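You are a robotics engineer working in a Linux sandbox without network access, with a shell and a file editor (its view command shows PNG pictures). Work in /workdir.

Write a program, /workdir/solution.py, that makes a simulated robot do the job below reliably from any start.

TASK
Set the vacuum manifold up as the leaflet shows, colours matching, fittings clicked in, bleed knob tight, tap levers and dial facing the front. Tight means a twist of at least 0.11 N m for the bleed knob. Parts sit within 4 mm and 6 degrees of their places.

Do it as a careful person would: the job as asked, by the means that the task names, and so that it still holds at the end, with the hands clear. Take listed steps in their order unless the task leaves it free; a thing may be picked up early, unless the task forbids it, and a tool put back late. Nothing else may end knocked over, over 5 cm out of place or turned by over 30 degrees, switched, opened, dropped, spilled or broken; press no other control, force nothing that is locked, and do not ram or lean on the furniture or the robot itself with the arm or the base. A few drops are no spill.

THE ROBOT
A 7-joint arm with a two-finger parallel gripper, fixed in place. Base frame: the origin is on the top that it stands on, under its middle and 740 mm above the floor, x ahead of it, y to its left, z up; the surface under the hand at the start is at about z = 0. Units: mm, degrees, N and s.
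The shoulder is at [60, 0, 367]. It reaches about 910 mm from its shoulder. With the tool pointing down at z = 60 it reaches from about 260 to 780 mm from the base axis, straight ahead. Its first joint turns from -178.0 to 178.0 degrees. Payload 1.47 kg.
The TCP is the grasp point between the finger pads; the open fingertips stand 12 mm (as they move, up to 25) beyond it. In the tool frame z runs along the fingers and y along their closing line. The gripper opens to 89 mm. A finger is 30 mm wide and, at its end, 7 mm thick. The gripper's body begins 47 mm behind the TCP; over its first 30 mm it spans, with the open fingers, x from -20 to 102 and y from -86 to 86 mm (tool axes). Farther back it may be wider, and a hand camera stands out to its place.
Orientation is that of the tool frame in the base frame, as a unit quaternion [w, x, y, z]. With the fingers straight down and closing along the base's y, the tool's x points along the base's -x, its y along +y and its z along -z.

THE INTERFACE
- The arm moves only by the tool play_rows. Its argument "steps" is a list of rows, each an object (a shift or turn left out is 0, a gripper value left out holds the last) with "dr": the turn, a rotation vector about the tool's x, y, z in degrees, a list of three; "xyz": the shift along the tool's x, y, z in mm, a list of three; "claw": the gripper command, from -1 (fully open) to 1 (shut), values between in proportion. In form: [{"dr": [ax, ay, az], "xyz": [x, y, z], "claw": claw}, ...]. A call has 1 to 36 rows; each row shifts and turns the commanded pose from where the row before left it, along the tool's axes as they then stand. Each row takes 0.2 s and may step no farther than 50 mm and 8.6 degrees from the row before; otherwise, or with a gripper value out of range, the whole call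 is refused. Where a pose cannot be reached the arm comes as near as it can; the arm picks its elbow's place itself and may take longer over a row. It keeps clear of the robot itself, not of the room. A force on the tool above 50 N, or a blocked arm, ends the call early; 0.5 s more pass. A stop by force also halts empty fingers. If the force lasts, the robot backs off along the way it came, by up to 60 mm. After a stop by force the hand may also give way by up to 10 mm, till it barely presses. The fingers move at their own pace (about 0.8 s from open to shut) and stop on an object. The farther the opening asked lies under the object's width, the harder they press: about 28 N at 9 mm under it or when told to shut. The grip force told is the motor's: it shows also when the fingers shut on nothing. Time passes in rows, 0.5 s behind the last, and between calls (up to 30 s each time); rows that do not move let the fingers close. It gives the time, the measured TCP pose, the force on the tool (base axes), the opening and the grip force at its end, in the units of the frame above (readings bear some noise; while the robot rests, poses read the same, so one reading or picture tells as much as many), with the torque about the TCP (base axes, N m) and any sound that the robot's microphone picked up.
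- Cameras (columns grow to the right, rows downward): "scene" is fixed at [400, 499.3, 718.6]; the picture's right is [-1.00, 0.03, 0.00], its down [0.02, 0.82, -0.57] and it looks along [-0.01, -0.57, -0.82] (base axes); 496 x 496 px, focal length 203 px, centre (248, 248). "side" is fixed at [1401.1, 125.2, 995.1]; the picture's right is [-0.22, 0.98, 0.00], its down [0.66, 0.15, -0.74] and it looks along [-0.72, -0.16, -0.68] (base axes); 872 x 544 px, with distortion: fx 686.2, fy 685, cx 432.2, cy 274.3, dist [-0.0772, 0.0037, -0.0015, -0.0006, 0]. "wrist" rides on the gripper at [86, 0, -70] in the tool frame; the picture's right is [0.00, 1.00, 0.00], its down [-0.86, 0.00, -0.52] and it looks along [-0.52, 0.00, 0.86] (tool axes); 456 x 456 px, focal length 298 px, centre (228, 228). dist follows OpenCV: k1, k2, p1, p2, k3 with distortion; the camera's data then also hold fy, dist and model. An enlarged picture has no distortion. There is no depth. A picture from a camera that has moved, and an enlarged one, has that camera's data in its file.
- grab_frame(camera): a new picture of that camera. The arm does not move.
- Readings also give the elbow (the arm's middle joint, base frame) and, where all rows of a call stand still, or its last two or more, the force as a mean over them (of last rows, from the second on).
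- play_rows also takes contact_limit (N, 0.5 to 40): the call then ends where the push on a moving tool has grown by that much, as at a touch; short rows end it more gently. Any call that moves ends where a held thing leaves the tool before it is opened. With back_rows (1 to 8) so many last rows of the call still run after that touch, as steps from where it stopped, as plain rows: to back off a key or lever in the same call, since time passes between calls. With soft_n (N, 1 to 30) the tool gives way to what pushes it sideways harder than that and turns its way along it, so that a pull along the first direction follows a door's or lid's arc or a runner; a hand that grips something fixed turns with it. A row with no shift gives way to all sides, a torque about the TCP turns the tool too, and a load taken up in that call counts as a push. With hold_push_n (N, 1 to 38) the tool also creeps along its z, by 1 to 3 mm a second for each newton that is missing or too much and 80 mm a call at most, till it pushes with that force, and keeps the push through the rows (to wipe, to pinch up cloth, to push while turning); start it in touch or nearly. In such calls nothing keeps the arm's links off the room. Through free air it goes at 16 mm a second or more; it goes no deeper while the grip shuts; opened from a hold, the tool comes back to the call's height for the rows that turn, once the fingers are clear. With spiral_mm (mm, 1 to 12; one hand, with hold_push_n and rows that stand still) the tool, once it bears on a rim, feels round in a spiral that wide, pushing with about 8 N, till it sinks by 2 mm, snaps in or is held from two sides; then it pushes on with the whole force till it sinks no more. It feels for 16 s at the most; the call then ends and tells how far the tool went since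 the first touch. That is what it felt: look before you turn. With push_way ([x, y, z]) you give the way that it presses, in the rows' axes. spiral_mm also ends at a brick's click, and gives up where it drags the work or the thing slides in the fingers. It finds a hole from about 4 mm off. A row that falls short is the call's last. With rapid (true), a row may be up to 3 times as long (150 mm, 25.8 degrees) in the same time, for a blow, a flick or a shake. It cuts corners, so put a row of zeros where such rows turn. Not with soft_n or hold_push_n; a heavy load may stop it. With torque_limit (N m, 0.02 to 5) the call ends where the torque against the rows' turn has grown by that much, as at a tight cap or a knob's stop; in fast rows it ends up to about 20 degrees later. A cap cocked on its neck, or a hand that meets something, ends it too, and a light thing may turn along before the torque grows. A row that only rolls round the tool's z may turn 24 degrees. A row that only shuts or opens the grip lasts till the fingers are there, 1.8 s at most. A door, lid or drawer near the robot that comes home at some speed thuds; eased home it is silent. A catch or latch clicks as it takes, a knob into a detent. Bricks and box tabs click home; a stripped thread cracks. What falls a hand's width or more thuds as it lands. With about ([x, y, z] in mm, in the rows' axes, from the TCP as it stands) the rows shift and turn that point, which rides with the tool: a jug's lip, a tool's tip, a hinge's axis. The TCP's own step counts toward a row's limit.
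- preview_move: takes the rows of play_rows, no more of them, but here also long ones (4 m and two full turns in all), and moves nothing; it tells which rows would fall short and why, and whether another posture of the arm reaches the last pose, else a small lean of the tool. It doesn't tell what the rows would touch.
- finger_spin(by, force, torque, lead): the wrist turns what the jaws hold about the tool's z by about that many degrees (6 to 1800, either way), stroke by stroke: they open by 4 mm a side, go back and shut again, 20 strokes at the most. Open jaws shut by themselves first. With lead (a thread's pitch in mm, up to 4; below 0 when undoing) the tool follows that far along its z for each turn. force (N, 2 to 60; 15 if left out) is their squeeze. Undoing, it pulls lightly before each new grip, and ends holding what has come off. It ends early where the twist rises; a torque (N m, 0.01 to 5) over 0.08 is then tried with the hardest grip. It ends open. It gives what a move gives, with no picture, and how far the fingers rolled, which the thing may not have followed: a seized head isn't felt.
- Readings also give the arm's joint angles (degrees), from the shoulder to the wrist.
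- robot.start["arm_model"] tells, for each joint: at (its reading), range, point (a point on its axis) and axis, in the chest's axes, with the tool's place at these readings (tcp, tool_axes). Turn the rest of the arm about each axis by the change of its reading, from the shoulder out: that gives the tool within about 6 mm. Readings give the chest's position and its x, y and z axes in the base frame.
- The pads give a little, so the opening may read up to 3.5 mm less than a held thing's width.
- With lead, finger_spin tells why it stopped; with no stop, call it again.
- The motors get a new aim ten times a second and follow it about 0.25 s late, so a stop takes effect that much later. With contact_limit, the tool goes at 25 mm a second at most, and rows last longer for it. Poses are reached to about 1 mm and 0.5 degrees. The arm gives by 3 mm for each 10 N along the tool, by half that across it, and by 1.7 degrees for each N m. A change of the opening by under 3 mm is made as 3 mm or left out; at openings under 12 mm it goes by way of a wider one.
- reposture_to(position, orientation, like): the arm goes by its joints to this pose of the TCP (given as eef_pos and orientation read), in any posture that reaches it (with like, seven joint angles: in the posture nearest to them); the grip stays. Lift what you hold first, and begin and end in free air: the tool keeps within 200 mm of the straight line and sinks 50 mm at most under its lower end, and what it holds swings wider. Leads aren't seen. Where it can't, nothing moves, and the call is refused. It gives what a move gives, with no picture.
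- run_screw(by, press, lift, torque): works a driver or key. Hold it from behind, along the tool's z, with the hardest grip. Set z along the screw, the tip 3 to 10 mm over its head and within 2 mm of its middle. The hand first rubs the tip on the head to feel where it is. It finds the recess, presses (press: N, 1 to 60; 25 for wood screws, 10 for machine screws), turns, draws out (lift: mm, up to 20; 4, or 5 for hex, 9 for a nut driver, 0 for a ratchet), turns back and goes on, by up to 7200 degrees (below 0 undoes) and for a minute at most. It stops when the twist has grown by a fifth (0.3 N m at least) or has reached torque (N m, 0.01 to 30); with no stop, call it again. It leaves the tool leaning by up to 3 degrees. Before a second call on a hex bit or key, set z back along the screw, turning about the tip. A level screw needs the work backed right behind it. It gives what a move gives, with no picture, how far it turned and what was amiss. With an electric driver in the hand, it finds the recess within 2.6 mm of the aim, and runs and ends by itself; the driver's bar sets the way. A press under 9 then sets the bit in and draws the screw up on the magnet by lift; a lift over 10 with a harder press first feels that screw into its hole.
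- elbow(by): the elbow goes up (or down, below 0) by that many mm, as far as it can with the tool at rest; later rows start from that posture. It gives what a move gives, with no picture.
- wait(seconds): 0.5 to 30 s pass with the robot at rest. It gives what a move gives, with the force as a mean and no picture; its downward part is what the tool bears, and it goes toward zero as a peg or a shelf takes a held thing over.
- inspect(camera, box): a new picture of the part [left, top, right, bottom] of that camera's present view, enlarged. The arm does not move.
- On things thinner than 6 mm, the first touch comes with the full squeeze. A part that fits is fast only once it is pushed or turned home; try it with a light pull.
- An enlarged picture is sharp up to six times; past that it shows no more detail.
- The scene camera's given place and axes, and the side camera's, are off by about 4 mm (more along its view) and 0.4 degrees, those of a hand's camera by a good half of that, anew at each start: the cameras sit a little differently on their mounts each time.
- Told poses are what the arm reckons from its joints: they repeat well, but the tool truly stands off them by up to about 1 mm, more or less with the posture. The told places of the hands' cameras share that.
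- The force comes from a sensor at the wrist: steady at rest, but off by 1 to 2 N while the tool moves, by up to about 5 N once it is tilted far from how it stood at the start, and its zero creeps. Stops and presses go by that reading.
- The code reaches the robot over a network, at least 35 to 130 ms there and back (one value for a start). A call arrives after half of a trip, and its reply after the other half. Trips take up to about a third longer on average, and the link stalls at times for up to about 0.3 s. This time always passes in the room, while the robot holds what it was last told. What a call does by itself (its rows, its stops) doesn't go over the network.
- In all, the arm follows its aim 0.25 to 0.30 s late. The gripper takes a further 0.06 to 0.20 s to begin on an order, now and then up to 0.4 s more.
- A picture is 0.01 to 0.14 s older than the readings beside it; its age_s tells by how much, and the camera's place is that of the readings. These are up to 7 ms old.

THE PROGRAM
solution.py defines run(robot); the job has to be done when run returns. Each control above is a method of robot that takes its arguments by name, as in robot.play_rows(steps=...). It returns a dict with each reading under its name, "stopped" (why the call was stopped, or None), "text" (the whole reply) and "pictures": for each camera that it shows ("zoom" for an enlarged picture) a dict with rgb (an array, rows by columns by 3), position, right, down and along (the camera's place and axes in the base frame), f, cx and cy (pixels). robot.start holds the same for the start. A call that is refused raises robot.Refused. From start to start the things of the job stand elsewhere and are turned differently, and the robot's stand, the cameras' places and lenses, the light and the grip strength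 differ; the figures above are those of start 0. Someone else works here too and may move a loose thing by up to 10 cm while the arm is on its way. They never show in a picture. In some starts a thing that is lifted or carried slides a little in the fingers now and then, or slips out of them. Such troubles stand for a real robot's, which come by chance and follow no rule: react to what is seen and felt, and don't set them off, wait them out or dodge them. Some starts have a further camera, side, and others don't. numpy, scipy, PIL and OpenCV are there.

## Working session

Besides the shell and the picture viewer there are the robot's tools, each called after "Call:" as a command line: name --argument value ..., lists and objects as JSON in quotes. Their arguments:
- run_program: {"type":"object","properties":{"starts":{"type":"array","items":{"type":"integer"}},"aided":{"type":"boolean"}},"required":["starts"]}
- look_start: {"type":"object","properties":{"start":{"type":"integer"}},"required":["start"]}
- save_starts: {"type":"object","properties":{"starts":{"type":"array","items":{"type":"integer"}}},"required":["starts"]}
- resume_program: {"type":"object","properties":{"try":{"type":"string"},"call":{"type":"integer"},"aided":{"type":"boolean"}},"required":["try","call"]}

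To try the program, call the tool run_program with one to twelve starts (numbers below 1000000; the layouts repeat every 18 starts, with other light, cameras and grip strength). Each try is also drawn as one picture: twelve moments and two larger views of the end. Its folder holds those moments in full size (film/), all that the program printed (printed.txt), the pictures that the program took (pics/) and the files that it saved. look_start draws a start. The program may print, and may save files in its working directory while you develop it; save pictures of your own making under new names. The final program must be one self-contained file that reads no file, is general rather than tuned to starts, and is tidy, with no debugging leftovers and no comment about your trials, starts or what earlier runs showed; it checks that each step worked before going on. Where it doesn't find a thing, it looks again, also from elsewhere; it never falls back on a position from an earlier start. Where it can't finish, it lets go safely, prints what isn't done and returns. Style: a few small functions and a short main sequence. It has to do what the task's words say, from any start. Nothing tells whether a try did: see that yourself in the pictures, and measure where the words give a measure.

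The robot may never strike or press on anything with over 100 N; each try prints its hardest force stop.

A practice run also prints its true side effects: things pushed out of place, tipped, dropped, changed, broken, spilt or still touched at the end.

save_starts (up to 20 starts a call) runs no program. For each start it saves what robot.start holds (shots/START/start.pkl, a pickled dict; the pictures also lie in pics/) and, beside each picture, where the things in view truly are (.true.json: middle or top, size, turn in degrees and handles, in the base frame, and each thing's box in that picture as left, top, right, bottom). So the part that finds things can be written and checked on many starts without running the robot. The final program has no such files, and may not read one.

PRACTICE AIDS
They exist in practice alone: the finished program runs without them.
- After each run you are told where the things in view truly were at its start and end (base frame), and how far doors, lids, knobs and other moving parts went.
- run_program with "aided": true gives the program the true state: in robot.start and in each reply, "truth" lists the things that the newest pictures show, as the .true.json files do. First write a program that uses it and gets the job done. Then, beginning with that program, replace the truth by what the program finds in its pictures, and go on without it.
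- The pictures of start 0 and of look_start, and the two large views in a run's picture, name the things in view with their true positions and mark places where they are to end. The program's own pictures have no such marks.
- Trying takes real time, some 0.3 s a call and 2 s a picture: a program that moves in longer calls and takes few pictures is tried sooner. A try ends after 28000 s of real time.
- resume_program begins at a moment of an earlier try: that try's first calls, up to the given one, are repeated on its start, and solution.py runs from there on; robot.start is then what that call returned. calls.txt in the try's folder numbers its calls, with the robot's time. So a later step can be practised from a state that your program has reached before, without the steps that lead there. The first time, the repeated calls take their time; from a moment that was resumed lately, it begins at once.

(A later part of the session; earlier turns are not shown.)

View /tmp/m.png

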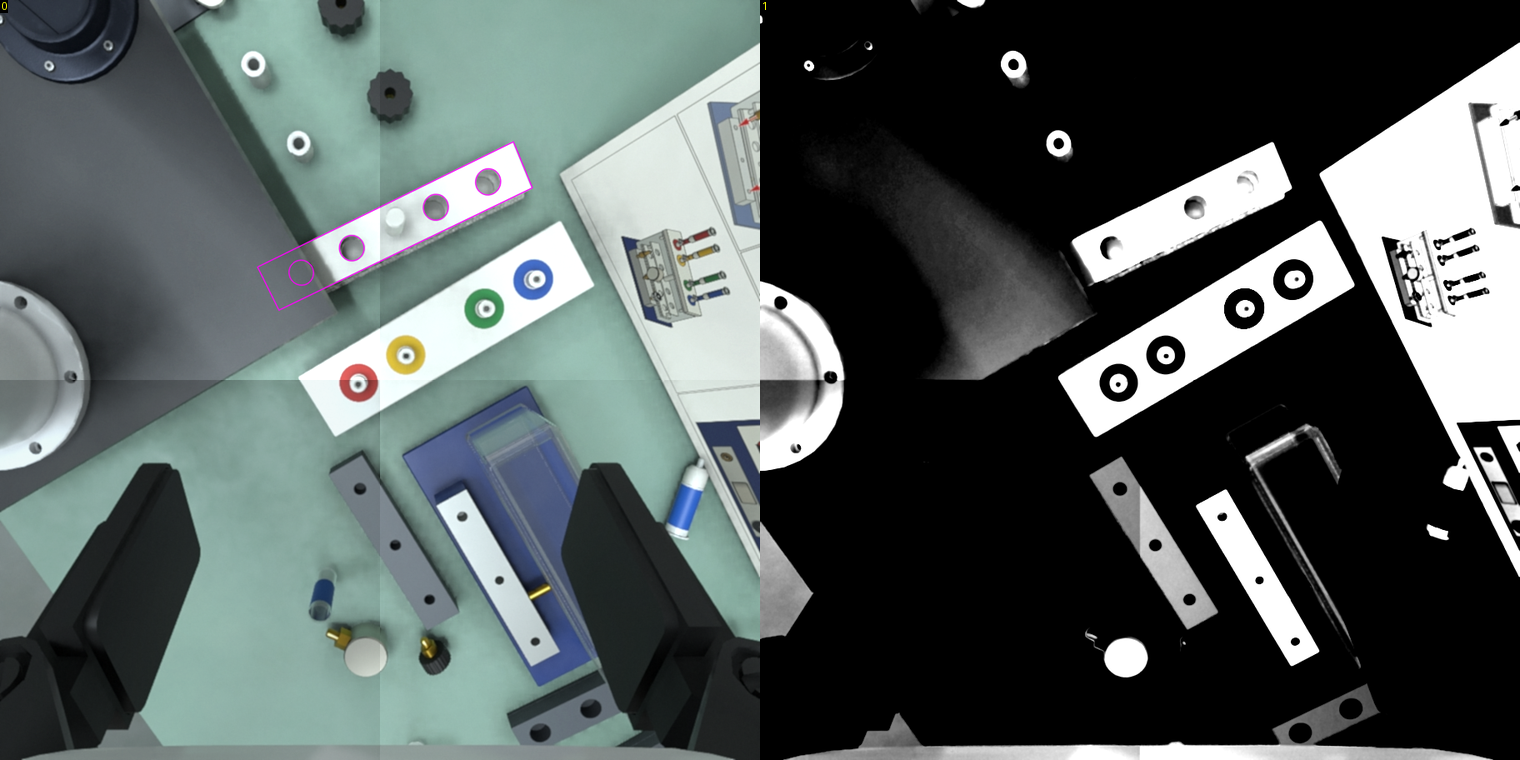

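```bash
cd /workdir; wc -l src/*; free -m; nproc
```

```text
[ctx6] started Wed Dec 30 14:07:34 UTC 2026
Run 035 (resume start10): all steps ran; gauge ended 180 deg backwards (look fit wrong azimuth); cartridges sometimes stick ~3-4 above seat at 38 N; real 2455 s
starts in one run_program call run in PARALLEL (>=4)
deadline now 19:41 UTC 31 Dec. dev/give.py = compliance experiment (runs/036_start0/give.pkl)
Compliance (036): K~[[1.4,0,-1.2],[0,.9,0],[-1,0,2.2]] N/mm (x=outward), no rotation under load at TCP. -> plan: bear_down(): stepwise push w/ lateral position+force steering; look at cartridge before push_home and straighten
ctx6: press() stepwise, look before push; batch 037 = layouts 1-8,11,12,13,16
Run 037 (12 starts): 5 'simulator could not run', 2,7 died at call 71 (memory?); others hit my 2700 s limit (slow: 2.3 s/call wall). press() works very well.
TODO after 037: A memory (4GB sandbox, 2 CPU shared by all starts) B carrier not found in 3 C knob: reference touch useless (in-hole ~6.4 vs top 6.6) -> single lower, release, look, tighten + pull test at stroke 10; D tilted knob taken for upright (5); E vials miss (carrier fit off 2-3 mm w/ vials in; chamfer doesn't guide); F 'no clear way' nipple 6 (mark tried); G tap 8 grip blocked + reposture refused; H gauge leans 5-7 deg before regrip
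   83 src/a_geometry.py
  169 src/b_models.py
  364 src/c_vision.py
  123 src/d_arm.py
  127 src/e_room.py
  204 src/f_station.py
  176 src/g_plan.py
  107 src/h_seats.py
  332 src/i_steps.py
 1685 total
               total        used        free      shared  buff/cache   available
Mem:            3984         357        3514          13         343        3627
Swap:              0           0           0
2
```

```bash
cd /workdir; cat src/a_geometry.py src/b_models.py
```

```text
"""Sets the vacuum manifold up as its leaflet shows.

Everything is found with the wrist camera, by fitting simple models of the parts to the edges in its pictures.
Lengths are in mm, angles in degrees, poses are 4 x 4 matrices in the base frame.
"""
import itertools
import re
from contextlib import suppress
from dataclasses import dataclass
from functools import cache

import cv2
import numpy as np
from scipy.ndimage import gaussian_filter1d
from scipy.spatial import cKDTree
from scipy.spatial.transform import Rotation

X, Y, Z = np.eye(3)


class Setback(Exception):
    """A step did not work; looking again and retrying may cure it."""


# ---------------------------------------------------------------- geometry

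def unit(v):
    return np.asarray(v, float) / (np.linalg.norm(v, axis=-1, keepdims=True) + 1e-12)


def frame(axes=np.eye(3), origin=(0, 0, 0)):
    pose = np.eye(4)
    pose[:3, :3], pose[:3, 3] = axes, origin
    return pose


def shift(*xyz):
    return frame(origin=np.ravel(xyz))


def turn(axis, angle):
    return frame(Rotation.from_rotvec(unit(axis) * angle, degrees=True).as_matrix())


def twist(xyz_and_turn):
    return frame(Rotation.from_rotvec(xyz_and_turn[3:], degrees=True).as_matrix(), xyz_and_turn[:3])


def untwist(pose):
    return np.r_[pose[:3, 3], Rotation.from_matrix(pose[:3, :3]).as_rotvec(degrees=True)]


def inv(pose):
    return frame(pose[:3, :3].T, -pose[:3, :3].T @ pose[:3, 3])


def apply(pose, points):
    return np.asarray(points, float) @ pose[:3, :3].T + pose[:3, 3]


def about(point, motion):
    return shift(point) @ motion @ shift(-np.asarray(point, float))


def raised(pose, by):
    return shift(0, 0, by) @ pose


def heading(v):
    return np.degrees(np.arctan2(v[1], v[0]))


def wrap(angle):
    return (angle + 180) % 360 - 180


def angle_between(a, b):
    return np.degrees(np.arccos(np.clip(unit(a) @ unit(b), -1, 1)))


def swing(a, b):
    """The least turn that takes direction a to direction b."""
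    return turn(np.cross(a, b), angle_between(a, b))

# ---------------------------------------------------------------- the things

@dataclass
class Solid:
    """A convex piece of a thing between two like rings of points. Higher layers are drawn over lower ones.

    The paint "own" is the part's colour, "shiny" shows nothing but edges, "any" and "clear" just hide what is
    behind them, and "glass" is only in the way.
    """
    paint: str
    rings: np.ndarray
    layer: int = 0

    def moved(self, pose):
        return Solid(self.paint, apply(pose, self.rings), self.layer)

    def surface(self, spacing):
        low, high = self.rings
        for ring in (0, 1):
            closed = np.r_[self.rings[ring], self.rings[ring, :1]]
            steps = np.ceil(np.linalg.norm(np.diff(closed, axis=0), axis=1) / spacing).astype(int) if not ring else steps
            at = np.concatenate([i + np.arange(n) / n for i, n in enumerate(steps)])
            dense = np.stack([np.interp(at, np.arange(len(closed)), column) for column in closed.T], 1)
            low, high = (low, dense) if ring else (dense, high)
        sheets = [(low, high), (low, low.mean(0)), (high, high.mean(0))]
        return np.concatenate([np.linspace(a, b, int(np.linalg.norm(a - b, axis=1).min() / spacing) + 2).reshape(-1, 3)
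                               for a, b in sheets])


def drum(paint, z0, z1, diameter, top_diameter=None, at=(0, 0), layer=0):
    angles = np.linspace(0, 2 * np.pi, 40, endpoint=False)
    return Solid(paint, np.array([np.c_[at[0] + d / 2 * np.cos(angles), at[1] + d / 2 * np.sin(angles), np.full(40, z)]
                                  for z, d in ((z0, diameter), (z1, top_diameter or diameter))]), layer)


def block(paint, xs, ys, zs, layer=0):
    corners = [(xs[0], ys[0]), (xs[1], ys[0]), (xs[1], ys[1]), (xs[0], ys[1])]
    return Solid(paint, np.array([[(x, y, z) for x, y in corners] for z in zs], float), layer)


def facing_front(z):
    return shift(0, 0, z) @ turn(X, 90)


# Each thing has its origin under its foot, z up and its front toward -y.
COLOURS = ("red", "yellow", "green", "blue")
PORT_X = dict(zip(COLOURS, (-80, -36, 36, 80)))
BAR_X = {"nipple": -66, "gauge": 0, "knob": 66}
BAR_Y, BAR_TOP, TANK_FLOOR, TANK_RIM, RACK_TOP = -65, 34, 17, 98, 18
SHAPES = {
    "manifold": [block("blue", (-130, 130), (-86, 38), (0, 8)),
                 block("any", (-85, 85), (BAR_Y - 14, BAR_Y + 14), (8, BAR_TOP), 1),
                 block("white", (-85, 85), (BAR_Y - 14, BAR_Y + 14), (BAR_TOP, BAR_TOP), 2),
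                 *[drum("hole", BAR_TOP, BAR_TOP, 8.4, at=(x, BAR_Y), layer=3) for x in BAR_X.values()],
                 *[block("any", (-120, 120), ys, (8, TANK_RIM), 4) for ys in ((-29, -24), (24, 29))],
                 *[block("any", xs, (-29, 29), (8, TANK_RIM), 4) for xs in ((-120, -115), (115, 120))]],
    "leaflet": [block("sheet", (-220, 220), (0, 310), (0, 0)).moved(turn(X, 60))],
    "stand": [block("any", (-130, 139), (-130, 215), (68, 100)), block("any", (-100, 100), (-100, 185), (0, 68)),
              drum("any", 100, 300, 130, at=(60, 0)), drum("any", 100, 1000, 70, at=(-100, 170))],
    "keep-out": [block("any", (-137, 146), (-137, 222), (85, 107)), drum("any", 115, 300, 170, at=(60, 0))],
    "fingers": [block("black", (-14.05, 15.15), (side * 44.4, side * 52.15), (-10, 11)) for side in (1, -1)],
    "carrier": [block("any", (-111.5, 111.5), (-20.5, 20.5), (0, 8)),
                block("any", (-109, 109), (-18.5, 18.5), (8, 32)),
                block("white", (-109, 109), (-18.5, 18.5), (32, 32), 1),
                *[drum("hole", 32, 32, 19.2, at=(x, 0), layer=2) for x in PORT_X.values()],
                drum("any", 32, 76, 16, layer=3)],
    "lid": [block("any", (-120, 120), (-29, 29), (21.5, 33)),
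            block("white", (-120, 120), (-29, 29), (33, 33), 1),
            *[drum(colour, 33, 33, 31.6, at=(x, 0), layer=2) for colour, x in PORT_X.items()],
            *[drum("any", 33, 43, 14, 12, at=(x, 0), layer=3) for x in PORT_X.values()]],
    "vial": [drum("glass", 0, 60, 18.2), drum("own", 21.6, 54.3, 18.3), drum("clear", 54.3, 60, 18.3)],
    "knob": [drum("yellow", 0, 7, 7.6), drum("yellow", 7, 14, 14), drum("dark", 14, 27.5, 26.7),
             drum("black", 27.5, 27.5, 4.2)],
    "nipple": [drum("yellow", 0.3, 12, 8.8), drum("yellow", 12.3, 27.7, 16), drum("yellow", 28, 46, 8.8)],
    "gauge": [drum("yellow", 0.3, 11, 8), block("yellow", (-7.5, 7.5), (-7.5, 7.5), (11, 20)),
              *[drum(paint, z0, z1, d).moved(facing_front(40))
                for paint, z0, z1, d in (("mirror", -11, -11, 38), ("shiny", -10, 10, 40), ("white", 11, 11, 35.5))]],
    "tap": [drum("white", 0, 8, 4.5), drum("own", 8, 34.6, 12.5, 11.8),
            drum("black", 6.3, 11, 5.6).moved(facing_front(16)), block("black", (-7.2, 7.2), (-15.6, -11), (13.6, 18.7))],
    "cartridge": [drum("white", 0, 8, 4.5), drum("white", 8, 12, 11, 17.3), drum("white", 12, 26.2, 17.3),
                  drum("own", 26.2, 64.3, 17.4), drum("white", 64.3, 70, 17.3), drum("white", 70, 72, 22),
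                  drum("shiny", 72, 72, 14.2)],
}
ROUND, LARGE = ("vial", "knob", "nipple", "cartridge"), ("carrier", "lid")


def cloud_of(solids, spacing=2.5):
    points = np.concatenate([solid.surface(spacing) for solid in solids if solid.paint != "hole"])
    return points[np.unique(np.round(points / (0.7 * spacing)), axis=0, return_index=True)[1]]


CLOUDS = {kind: cloud_of(solids, 5 if kind in ("leaflet", "stand", "keep-out") else 2.5) for kind, solids in SHAPES.items()}


def lying(height, spin=0, lean=90):
    """A pose on the bench with the foot toward +x and the foot's middle at this height."""
    return shift(0, 0, height) @ turn(Y, -lean) @ turn(Z, spin)


def standing(*heights):
    return [shift(0, 0, z) for z in heights]


# How a thing is found: the paint of a telltale patch, the patch's middle, its area, and how the thing may rest.
SIGNS = {
    "manifold": ("white", (0, BAR_Y, BAR_TOP), (2500, 8000), standing(0)),
    "lid": ("red", (PORT_X["red"], 0, 33), (350, 900), standing(0)),
    "carrier": ("white", (0, 0, 30), (3500, 14000), standing(0)),
    "vial": ("own", (0, 0, 32), (50, 1100), standing(0) + [lying(9.3)]),
    "knob": ("spot", (0, 0, 21), (200, 1900), standing(0, RACK_TOP - 7) + [lying(3.1, lean=54)]),
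    "nipple": ("yellow", (0, 0, 22), (170, 750), [lying(8)]),
    "gauge": ("yellow", (0, 0, 12), (70, 450), [lying(11, -90)]),
    "tap": ("own", (0, 0, 23), (60, 520), standing(RACK_TOP - 8) + [lying(6.3, spin) for spin in (-8, 90, 188)]),
    "cartridge": ("own", (0, 0, 45), (350, 1000), [lying(8.8), lying(20.2, lean=100)]),
}


@dataclass(eq=False)
class Thing:
    kind: str
    colour: str = ""
    pose: np.ndarray = None
    done: bool = False
    square: bool = True
    detours: int = 0

    def __str__(self):
        return f"{self.colour} {self.kind}".strip()

    def paint(self, name):
        return self.colour if name == "own" else name

    def at(self, pose):
        return Thing(self.kind, self.colour, pose)

    def cloud(self):
        return apply(self.pose, CLOUDS[self.kind])

    def middle(self):
        return apply(self.pose, (CLOUDS[self.kind].min(0) + CLOUDS[self.kind].max(0)) / 2)


# ---------------------------------------------------------------- the hand's shape

CAMERA = frame(np.array([[0, 1, 0], [-.8553, 0, -.5181], [-.5181, 0, .8553]]).T, (86, 0, -70))
FULLY_OPEN = 88


def fingertip(opening):
    """How far the fingertips stand beyond the TCP."""
    return np.interp(opening, (0, 22, 45, 67, 89), (24, 24.3, 23, 19, 12))


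@cache
def hand_boxes(opening):
    """The hand's +y half as boxes (x, y, z ranges) in the tool frame, the pad first."""
    y, tip = opening / 2, fingertip(opening)
    elbow = np.interp(opening, (0, 45, 89), (52, 72, 87))
    return np.array([[(-15, 15), (y, y + 7), (tip - 38, tip)],
                     [(-7, 7), (y + 7, y + 14), (tip - 40, tip - 8)],
                     [(-12, 12), (y + 2, y + 19), (tip - 52, tip - 39)],
                     [(-12, 12), (y + 2, y + 33), (tip - 70, tip - 49)],
                     [(-6, 6), (y + 20, elbow), (tip - 100, tip - 56)],
                     [(-27, 31), (-52, 52), (-85, -47)],
                     [(-39, 39), (-52, 52), (-170, -85)],
                     [(-56, 80), (-17, 17), (-132, -80)],
                     [(76, 110), (-15, 15), (-100, -64)],
                     [(-55, 55), (-58, 58), (-300, -150)]], float)
```

```bash
cd /workdir; cat src/c_vision.py
```

```text
# ---------------------------------------------------------------- pictures

def ramp(value, low, high):
    return np.clip((value - low) / (high - low), 0, 1)


def chroma(rgb):
    return np.log((rgb[..., [0, 2]] + 6) / (rgb[..., [1]] + 6))


def bench_tint(rgb):
    """The chroma of the pale green bench, against which all other colours are judged."""
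    pixels = rgb.reshape(-1, 3).astype(np.float32)
    tints = chroma(pixels[pixels[:, 1] > 90])
    greenness = -tints.sum(1)
    likely = tints[(greenness > 0.14) & (greenness < 0.45) & (np.abs(tints).max(1) < 0.35)]
    return np.median(likely, axis=0) if len(likely) > 0.05 * len(pixels) else None


def levelled(rgb, tint):
    """The picture with its brightness scaled so that the bench is at 170."""
    rgb = rgb.astype(np.float32)
    bench = rgb[..., 1][(np.abs(chroma(rgb) - tint).max(-1) < 0.05) & (rgb[..., 1] > 60)]
    return rgb * (np.clip(170 / np.median(bench), 0.7, 1.6) if bench.size > 0.01 * rgb.size else 1)


def surround(light, scale):
    """The brightness with every dark spot filled in that is under 50 mm long, given the pixels per mm."""
    small = cv2.resize(light, None, fx=0.5 / scale, fy=0.5 / scale, interpolation=cv2.INTER_AREA)
    filled = []
    for angle in range(0, 180, 10):
        end = np.round(12 * turn(Z, angle)[:2, 0]).astype(int)
        line = cv2.line(np.zeros((25, 25), np.uint8), (12 - end).tolist(), (12 + end).tolist(), 1)
        filled.append(cv2.erode(cv2.dilate(small, line | line[::-1, ::-1]), line | line[::-1, ::-1]))
    return cv2.resize(cv2.erode(np.min(filled, axis=0), np.ones((3, 3))), light.shape[::-1])


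def paint_maps(rgb, tint, scale):
    """For each paint, how well each pixel matches it, from 0 to 1."""
    smooth = cv2.GaussianBlur(rgb, (0, 0), 0.7)
    a, b = np.moveaxis(chroma(smooth) - np.float32(tint), -1, 0)
    light = smooth.max(-1) / 170
    lit = ramp(light, 0.15, 0.25)
    maps = {"red": ramp(a, 0.35, 0.6) * ramp(b, -0.55, -0.35) * lit,
            "yellow": ramp(-b, 0.12, 0.35) * ramp(a, 0.02, 0.14) * ramp(a + 0.6 * b, 0.45, 0.25) * lit,
            "green": ramp(-a, 0.12, 0.28) * ramp(b, 0.1, 0) * lit,
            "blue": ramp(b, 0.17, 0.3) * lit}
    plain = 1 - np.maximum.reduce(list(maps.values()))
    grey = plain * ramp(a, 0.05, 0.11)
    maps.update(metal=grey * ramp(light, 0.3, 0.45), white=grey * ramp(light, 0.6, 0.9),
                black=plain * ramp(light, 0.66, 0.48), hole=ramp(light, 1.25, 0.5),
                spot=plain * ramp(light / (surround(light, scale) + 0.01), 0.95, 0.8) * ramp(a, 0.02, 0.07),
                dark=np.maximum(grey, plain * ramp(light, 0.4, 0.3)) * np.clip(-5 * np.log(light + 0.1), 0, 5),
                clear=plain, bench=plain * ramp(a, 0.11, 0.05) * ramp(light, 0.2, 0.3))
    return dict(maps, sheet=1 - maps["bench"], mirror=np.maximum(maps["metal"], 0.35))


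def lookup(image, pixels):
    pixels = np.float32(pixels)
    return cv2.remap(image, pixels[..., 0], pixels[..., 1], cv2.INTER_LINEAR, borderMode=cv2.BORDER_REPLICATE)


def disc(width):
    return cv2.getStructuringElement(cv2.MORPH_ELLIPSE, (int(width) | 1,) * 2)


def fill(image, outline, value):
    cv2.fillConvexPoly(image, np.int32(np.round(np.clip(outline, -5000, 5000) * 16)), value, shift=4)


class View:
    """A picture of the wrist camera, with the place it was taken from."""

    def __init__(self, rgb, f, centre, tool, lens, opening, tint):
        self.rgb, self.f, self.centre = rgb, f, np.asarray(centre) - 0.5
        self.tool, self.opening, self.size = tool, opening, rgb.shape[:2]
        self.set_lens(lens)
        self.colour_blind = False
        self.paints = paint_maps(rgb, tint, max(0.5, f / self.eye[2]))
        self.fingers = np.zeros(self.size, np.uint8)
        for xs, ys, zs in hand_boxes(opening)[:4]:
            for side in (1, -1):
                corners = block("any", xs + (-1, 1), side * (ys + (0, 1)), zs + (0, 1)).rings.reshape(-1, 3)
                fill(self.fingers, cv2.convexHull(np.float32(self.project(apply(tool, corners)))), 1)

    def set_lens(self, lens):
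        self.pose = self.tool @ lens
        self.eye = self.pose[:3, 3]

    def project(self, points):
        local = (points - self.eye) @ self.pose[:3, :3]
        return self.centre + self.f * local[..., :2] / np.maximum(local[..., 2:], 5)

    def rays(self, pixels):
        flat = (np.asarray(pixels, float) - self.centre) / self.f
        return flat @ self.pose[:3, :2].T + self.pose[:3, 2]

    def at_height(self, pixels, z):
        rays = self.rays(pixels)
        return self.eye + rays * (z - self.eye[2]) / np.minimum(rays[..., 2:], -0.05)

    def scale(self, point):
        """Pixels per mm at a point."""
        return self.f / max((point - self.eye) @ self.pose[:3, 2], 5)

    def shows(self, points, margin=2):
        pixels = self.project(points)
        inside = ((pixels > margin) & (pixels < np.array(self.size[::-1]) - margin - 1)).all(-1)
        u, v = np.where(inside[:, None], pixels, 0).round().astype(int).T
        between_fingers = np.abs((points - self.tool[:3, 3]) @ self.tool[:3, 1]) < self.opening / 2 + 2
        return inside & ((self.fingers[v, u] == 0) | between_fingers)


def draw(thing, view):
    """The thing's solids as seen: (paint, outline in the picture, the same in space), the farthest first."""
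    drawn = []
    for solid in SHAPES[thing.kind]:
        if solid.paint != "glass":
            points = apply(thing.pose, solid.rings.reshape(-1, 3))
            pixels = view.project(points)
            hull = cv2.convexHull(np.float32(pixels), returnPoints=False)[:, 0]
            order = (solid.layer, -np.linalg.norm(points.mean(0) - view.eye))
            drawn.append((order, thing.paint(solid.paint), pixels[hull], points[hull]))
    return [item[1:] for item in sorted(drawn, key=lambda item: item[0])]


def silhouettes(things, view):
    mask = np.zeros(view.size, np.uint8)
    for thing in things:
        for _, outline, _ in draw(thing, view):
            fill(mask, outline, 1)
    return mask


def likeness(thing, view):
    """How well the picture bears out the thing at its pose, from 0 to 1, and what share of the thing it shows."""
    drawn = draw(thing, view)
    shown = view.shows(np.concatenate([points for _, _, points in drawn])).mean()
    if shown < 0.3:
        return 0, 0
    rim = max(2, int(2.5 * view.scale(thing.pose[:3, 3])))
    pixels = np.concatenate([outline for _, outline, _ in drawn])
    low = np.maximum(pixels.min(0).astype(int) - rim - 1, 0)
    high = np.minimum(pixels.max(0).astype(int) + rim + 2, view.size[::-1])
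    crop = np.s_[low[1]:high[1], low[0]:high[0]]
    paints = ["", *dict.fromkeys(paint for paint, _, _ in drawn)]
    labels = np.zeros((high - low)[::-1], np.uint8)
    for paint, outline, _ in drawn:
        fill(labels, outline - low, paints.index(paint))
    clear = (view.fingers[crop] == 0) | (np.linalg.norm(thing.middle() - view.tool[:3, 3]) < 45)
    scores, weights = [], []
    for index, paint in enumerate(paints):
        area = (labels == index) & clear
        if paint in ("", "any", "clear", "shiny", "hole") or area.sum() < 12:
            continue
        score = np.minimum(view.paints[paint][crop][area], 1).mean()
        if paint == thing.paint(SIGNS.get(thing.kind, [""])[0]):
            around = (cv2.dilate(np.uint8(area), np.ones((2 * rim + 1,) * 2)) > 0) & ~area & clear
            around &= ~np.isin(paints, ("any", "clear"))[labels]
            score -= 0.7 * view.paints[paint][crop][around].sum() / max(around.sum(), 1)
        scores.append(max(score, 0.05))
        weights.append(area.sum() ** 0.25)
    return (np.exp(np.average(np.log(scores), weights=weights)), shown) if scores else (0, 0)


def ranked(scored):
    return sorted(scored, key=lambda item: -item[0])


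def likeness_in(thing, views):
    """The likeness in paints and edges over several pictures, where those that agree count the most."""
    scores, shares = np.reshape([likeness(thing, view) for view in views], (-1, 2)).T.astype(float)
    for index in np.flatnonzero(scores):
        scores[index] = np.sqrt(scores[index] * edge_support(thing, views[index]))
    return np.sqrt(scores ** 2 @ shares / max(shares.sum(), 0.8))


def outline_samples(thing, view):
    """Points on the thing's visible paint borders: in space, in the picture, outward normals, paints within."""
    drawn = draw(thing, view)
    labels = np.zeros(view.size, np.float32)
    for index, (_, outline, _) in enumerate(drawn):
        fill(labels, outline, index + 1)
    paints = np.array([""] + [paint for paint, _, _ in drawn])
    for index, (paint, outline, points) in enumerate(drawn):
        sides = np.roll(outline, -1, 0) - outline
        lengths = np.linalg.norm(sides, axis=1)
        ends = np.r_[0, np.cumsum(lengths)]
        if paint == "any" or ends[-1] < 10:
            continue
        at = np.arange(1, ends[-1], max(2.5, ends[-1] / 110))
        side = np.searchsorted(ends, at) - 1
        share = ((at - ends[side]) / lengths[side])[:, None]
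        spots = points[side] * (1 - share) + np.roll(points, -1, 0)[side] * share
        pixels = view.project(spots)
        normals = unit(sides[side][:, ::-1] * (1, -1))
        normals *= np.sign(((pixels - outline.mean(0)) * normals).sum(1))[:, None]
        within, beyond = (labels[tuple(np.clip(pixels + k * normals, 0, np.array(view.size[::-1]) - 1)
                                       .round().astype(int).T[::-1])].astype(int) for k in (-2, 2))
        keep = (within == index + 1) & (paints[beyond] != paint) & (beyond <= index) & view.shows(spots, 4)
        keep &= (paint != "clear") | (beyond > 0)
        if keep.any():
            yield spots[keep], pixels[keep], normals[keep], paint


def find_edges(thing, view, reach):
    """Points of the thing, and for each the plane through the camera in which its edge is seen, with a weight."""
    if not view.shows(thing.cloud()[::20]).any():
        return np.zeros((0, 7))
    scale = view.scale(thing.middle())
    steps = np.arange(-int(reach * scale) - 7, int(reach * scale) + 7.1, 0.5)
    found = [np.zeros((0, 7))]
    for spots, pixels, normals, paint in outline_samples(thing, view):
        line = pixels[:, None] + steps[:, None] * normals[:, None]
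        drop = (np.full(line.shape[:2], 0.3) if paint == "shiny" else
                -gaussian_filter1d(lookup(view.paints[paint], line), 4, axis=1, order=1) * 10)
        colours = lookup(view.rgb, line)
        if view.colour_blind:
            drop, colours = np.maximum(drop, 0.35), 26 * np.sqrt(colours)
        slope = np.linalg.norm(gaussian_filter1d(colours, 1.6, axis=1, order=1), axis=2)
        nearness = np.exp(-0.5 * (steps / (reach * scale + 1.5)) ** 2)
        peaks = (slope >= np.roll(slope, 1, 1)) & (slope >= np.roll(slope, -1, 1))
        merit = peaks * np.maximum(drop, 0) * np.sqrt(slope) * nearness
        rows, best = np.arange(len(line)), merit[:, 1:-1].argmax(1) + 1
        before, top, after = (slope[rows, best + k] for k in (-1, 0, 1))
        offset = steps[best] + 0.25 * np.clip((after - before) / (2 * top - before - after + 1e-6), -1, 1)
        edge = pixels + offset[:, None] * normals
        planes = unit(np.cross(view.rays(edge), view.rays(edge + normals[:, ::-1] * (1, -1))))
        weight = ramp(drop[rows, best], 0.1, 0.5) * ramp(top, 1, 4) * (np.abs(offset) < reach * scale + 2.5)
        found.append(np.c_[spots, planes, weight])
    return np.concatenate(found)


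def edge_support(thing, view, tolerance=0.7):
    """The share of the thing's outlines that has an edge of the picture on it."""
    edges = find_edges(thing, view, 0.8)
    gaps = ((edges[:, :3] - view.eye) * edges[:, 3:6]).sum(1) / (tolerance + 0.7 / view.scale(thing.middle()))
    return np.minimum(2 * edges[:, 6], 1) @ np.exp(-0.5 * gaps ** 2) / (len(edges) + 1)


ON_BENCH = (10, 10, 0.05, 0.02, 0.02, 15)


def fit(thing, views, leeway=ON_BENCH, axes=np.eye(3), reaches=(5, 3, 1.5, 0.8), lens=None, lens_leeway=(1,) * 6):
    """The thing, moved till its edges match the pictures; leeway is how far it may be off along and about axes.

    With a lens (the camera's pose on the hand), that is fitted too, turning about the fingertips, and changed in place.
    """
    pivot, start = frame(axes, thing.middle()), thing.pose
    first_lens, tips = None if lens is None else lens.copy(), apply(inv(CAMERA), (0, 0, 5))
    leeway = np.r_[leeway, lens_leeway]
    change = np.zeros(12)
    for reach in reaches:
        rows = []
        for view in views:
            edges = find_edges(thing, view, reach)
            spots, planes, weight = edges[:, :3], edges[:, 3:6], edges[:, 6]
            noise = 0.05 + 0.4 / view.scale(thing.middle())
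            slopes = [np.c_[planes @ at[:3, :3], np.radians(np.cross(spots - at[:3, 3], planes) @ at[:3, :3])]
                      for at in (pivot, view.pose @ shift(tips))]
            rows.append(np.c_[slopes[0], -slopes[1] * (lens is not None), ((spots - view.eye) * planes).sum(1),
                              np.full(len(edges), noise), weight * min(1, 60 / (weight.sum() + 1))])
        rows = np.concatenate(rows)
        slopes, (gaps, noise, weight) = rows[:, :12], rows[:, 12:].T
        step = np.zeros(12)
        for spread in (reach, reach / 2, reach / 4, reach / 8):
            trust = weight / noise ** 2 / (1 + ((gaps + slopes @ step) / (noise + spread / 2)) ** 2) ** 2
            step = -np.linalg.solve((slopes.T * trust) @ slopes + np.diag(leeway ** -2.0),
                                    (slopes.T * trust) @ gaps + change / leeway ** 2)
        change += step
        thing = thing.at(pivot @ twist(change[:6]) @ inv(pivot) @ start)
        if lens is not None:
            lens[:] = first_lens @ about(tips, twist(change[6:]))
            for view in views:
                view.set_lens(lens)
    return thing


def fit_in_hand(thing, view):
    """The held thing as the picture shows it: where it was taken, unless it has clearly slid or turned on the pads."""
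    view.colour_blind = True
    pads, options = view.tool @ shift(0, 0, 13), []
    firm = fit(thing, [view], (0.1, 0.05, 0.1, 0.05, 0.05, 0.05), pads[:3, :3], (1.5, 0.8))
    for angle, aside in itertools.product(range(-18, 19, 6), (-4, 0, 4)):
        slid = thing.at(shift(aside * view.pose[:3, 1]) @ pads @ turn(Y, angle) @ inv(pads) @ thing.pose)
        slid = fit(slid, [view], (1, 0.05, 1, 0.3, 2, 0.5), pads[:3, :3], (3, 1.5, 0.8))
        change = untwist(inv(pads) @ slid.pose @ inv(thing.pose) @ pads) / (5, 5, 5, 10, 10, 10)
        options.append((edge_support(slid, view, 0.25) - 0.02 * change @ change, slid))
    merit, slid = ranked(options)[0]
    return slid if merit > 1.1 * edge_support(firm, view, 0.25) + 0.02 else thing


def patches(thing, view, known):
    """Middle and long direction, in the picture, of each patch that could be the thing's telltale one."""
    paint, _, (least, most), _ = SIGNS[thing.kind]
    mask = np.uint8((view.paints[thing.paint(paint)] > 0.5) & (known == 0) & (view.fingers == 0))
    scale = view.f / view.eye[2]
    if paint == "spot":
        mask = np.uint8(cv2.blur(np.float32(mask), (int(22 * scale) + 1,) * 2) > 0.3)
    elif paint == "white":
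        mask = cv2.morphologyEx(cv2.medianBlur(mask, 5), cv2.MORPH_OPEN, disc(4 * scale))
    elif thing.kind == "tap":
        mask = cv2.morphologyEx(mask, cv2.MORPH_CLOSE, disc(10 * scale))
    for contour in cv2.findContours(mask, cv2.RETR_EXTERNAL, cv2.CHAIN_APPROX_NONE)[0]:
        if len(contour) > 11:
            flat = np.float32(view.at_height(contour[:, 0], 20)[:, :2])
            moments = cv2.moments(cv2.convexHull(flat))
            if least < moments["m00"] < most:
                middle = np.array([moments["m10"] / moments["m00"], moments["m01"] / moments["m00"], 20])
                yield view.project(middle), heading((moments["mu20"] - moments["mu02"], 2 * moments["mu11"])) / 2


def guesses(thing, view, known):
    """Poses in which the thing would account for a patch in the picture."""
    _, sign, _, rests = SIGNS[thing.kind]
    for pixel, direction in patches(thing, view, known):
        for rest in rests:
            upright = rest[2, 2] > 0.99
            if thing.kind in ("vial", "knob") and upright:
                count = 1
            elif thing.kind in ("lid", "gauge", "knob") or (thing.kind == "tap" and upright):
                count = 60 if thing.kind == "lid" else 18
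            else:
                count = 2
            spot = view.at_height(pixel, apply(rest, sign)[2])
            turned = [turn(Z, direction + k * 360 / count) @ rest for k in range(count)]
            yield [shift(spot - apply(pose, sign)) @ pose for pose in turned]


def resting_fit(thing, views, reaches=(5, 3, 1.5, 0.8)):
    """Fits a thing that rests somewhere; one that lies on its side may also have rolled, or be propped up."""
    if thing.pose[2, 2] > 0.99:
        return fit(thing, views, reaches=reaches)
    axes = turn(Z, heading(thing.pose[:3, 2]))[:3, :3]
    roll = 15 if thing.kind == "tap" else 0.02
    if len(views) > 1:
        propped = fit(thing, views, (10, 10, 3, roll, 6, 15), axes, reaches)
        if abs(propped.pose[2, 2] - thing.pose[2, 2]) > 0.07:
            thing = thing.at(raised(propped.pose, -propped.cloud()[:, 2].min() - 0.5))
    return fit(thing, views, (10, 10, 0.05, roll, 0.05, 15), axes, reaches)


def alike(thing, other):
    change = untwist(inv(thing.pose) @ other.pose)
    return np.abs(change / (4, 4, 4, 15, 15, 360 if thing.kind in ROUND else 15)).max() < 1


def sightings(thing, views, others, allowed=lambda thing: True):
    """The likeliest poses of the thing in the pictures, apart from the other things, as (likeness, thing)."""
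    found = []
    for view in views:
        for poses in guesses(thing, view, silhouettes(others, view)):
            options = [thing.at(pose) for pose in poses]
            if allowed(options[0]):
                for _, option in ranked((likeness(option, view)[0], option) for option in options)[:2]:
                    option = resting_fit(option, [view], (5, 2.5))
                    found.append((likeness_in(option, [view]), option))
    distinct = []
    for score, option in ranked(found):
        if score > 0.3 and not any(alike(option, other) for other in distinct):
            distinct.append(option)
    fitted = [resting_fit(option, views) for option in distinct[:10]]
    return ranked((likeness_in(option, views), option) for option in fitted)
```

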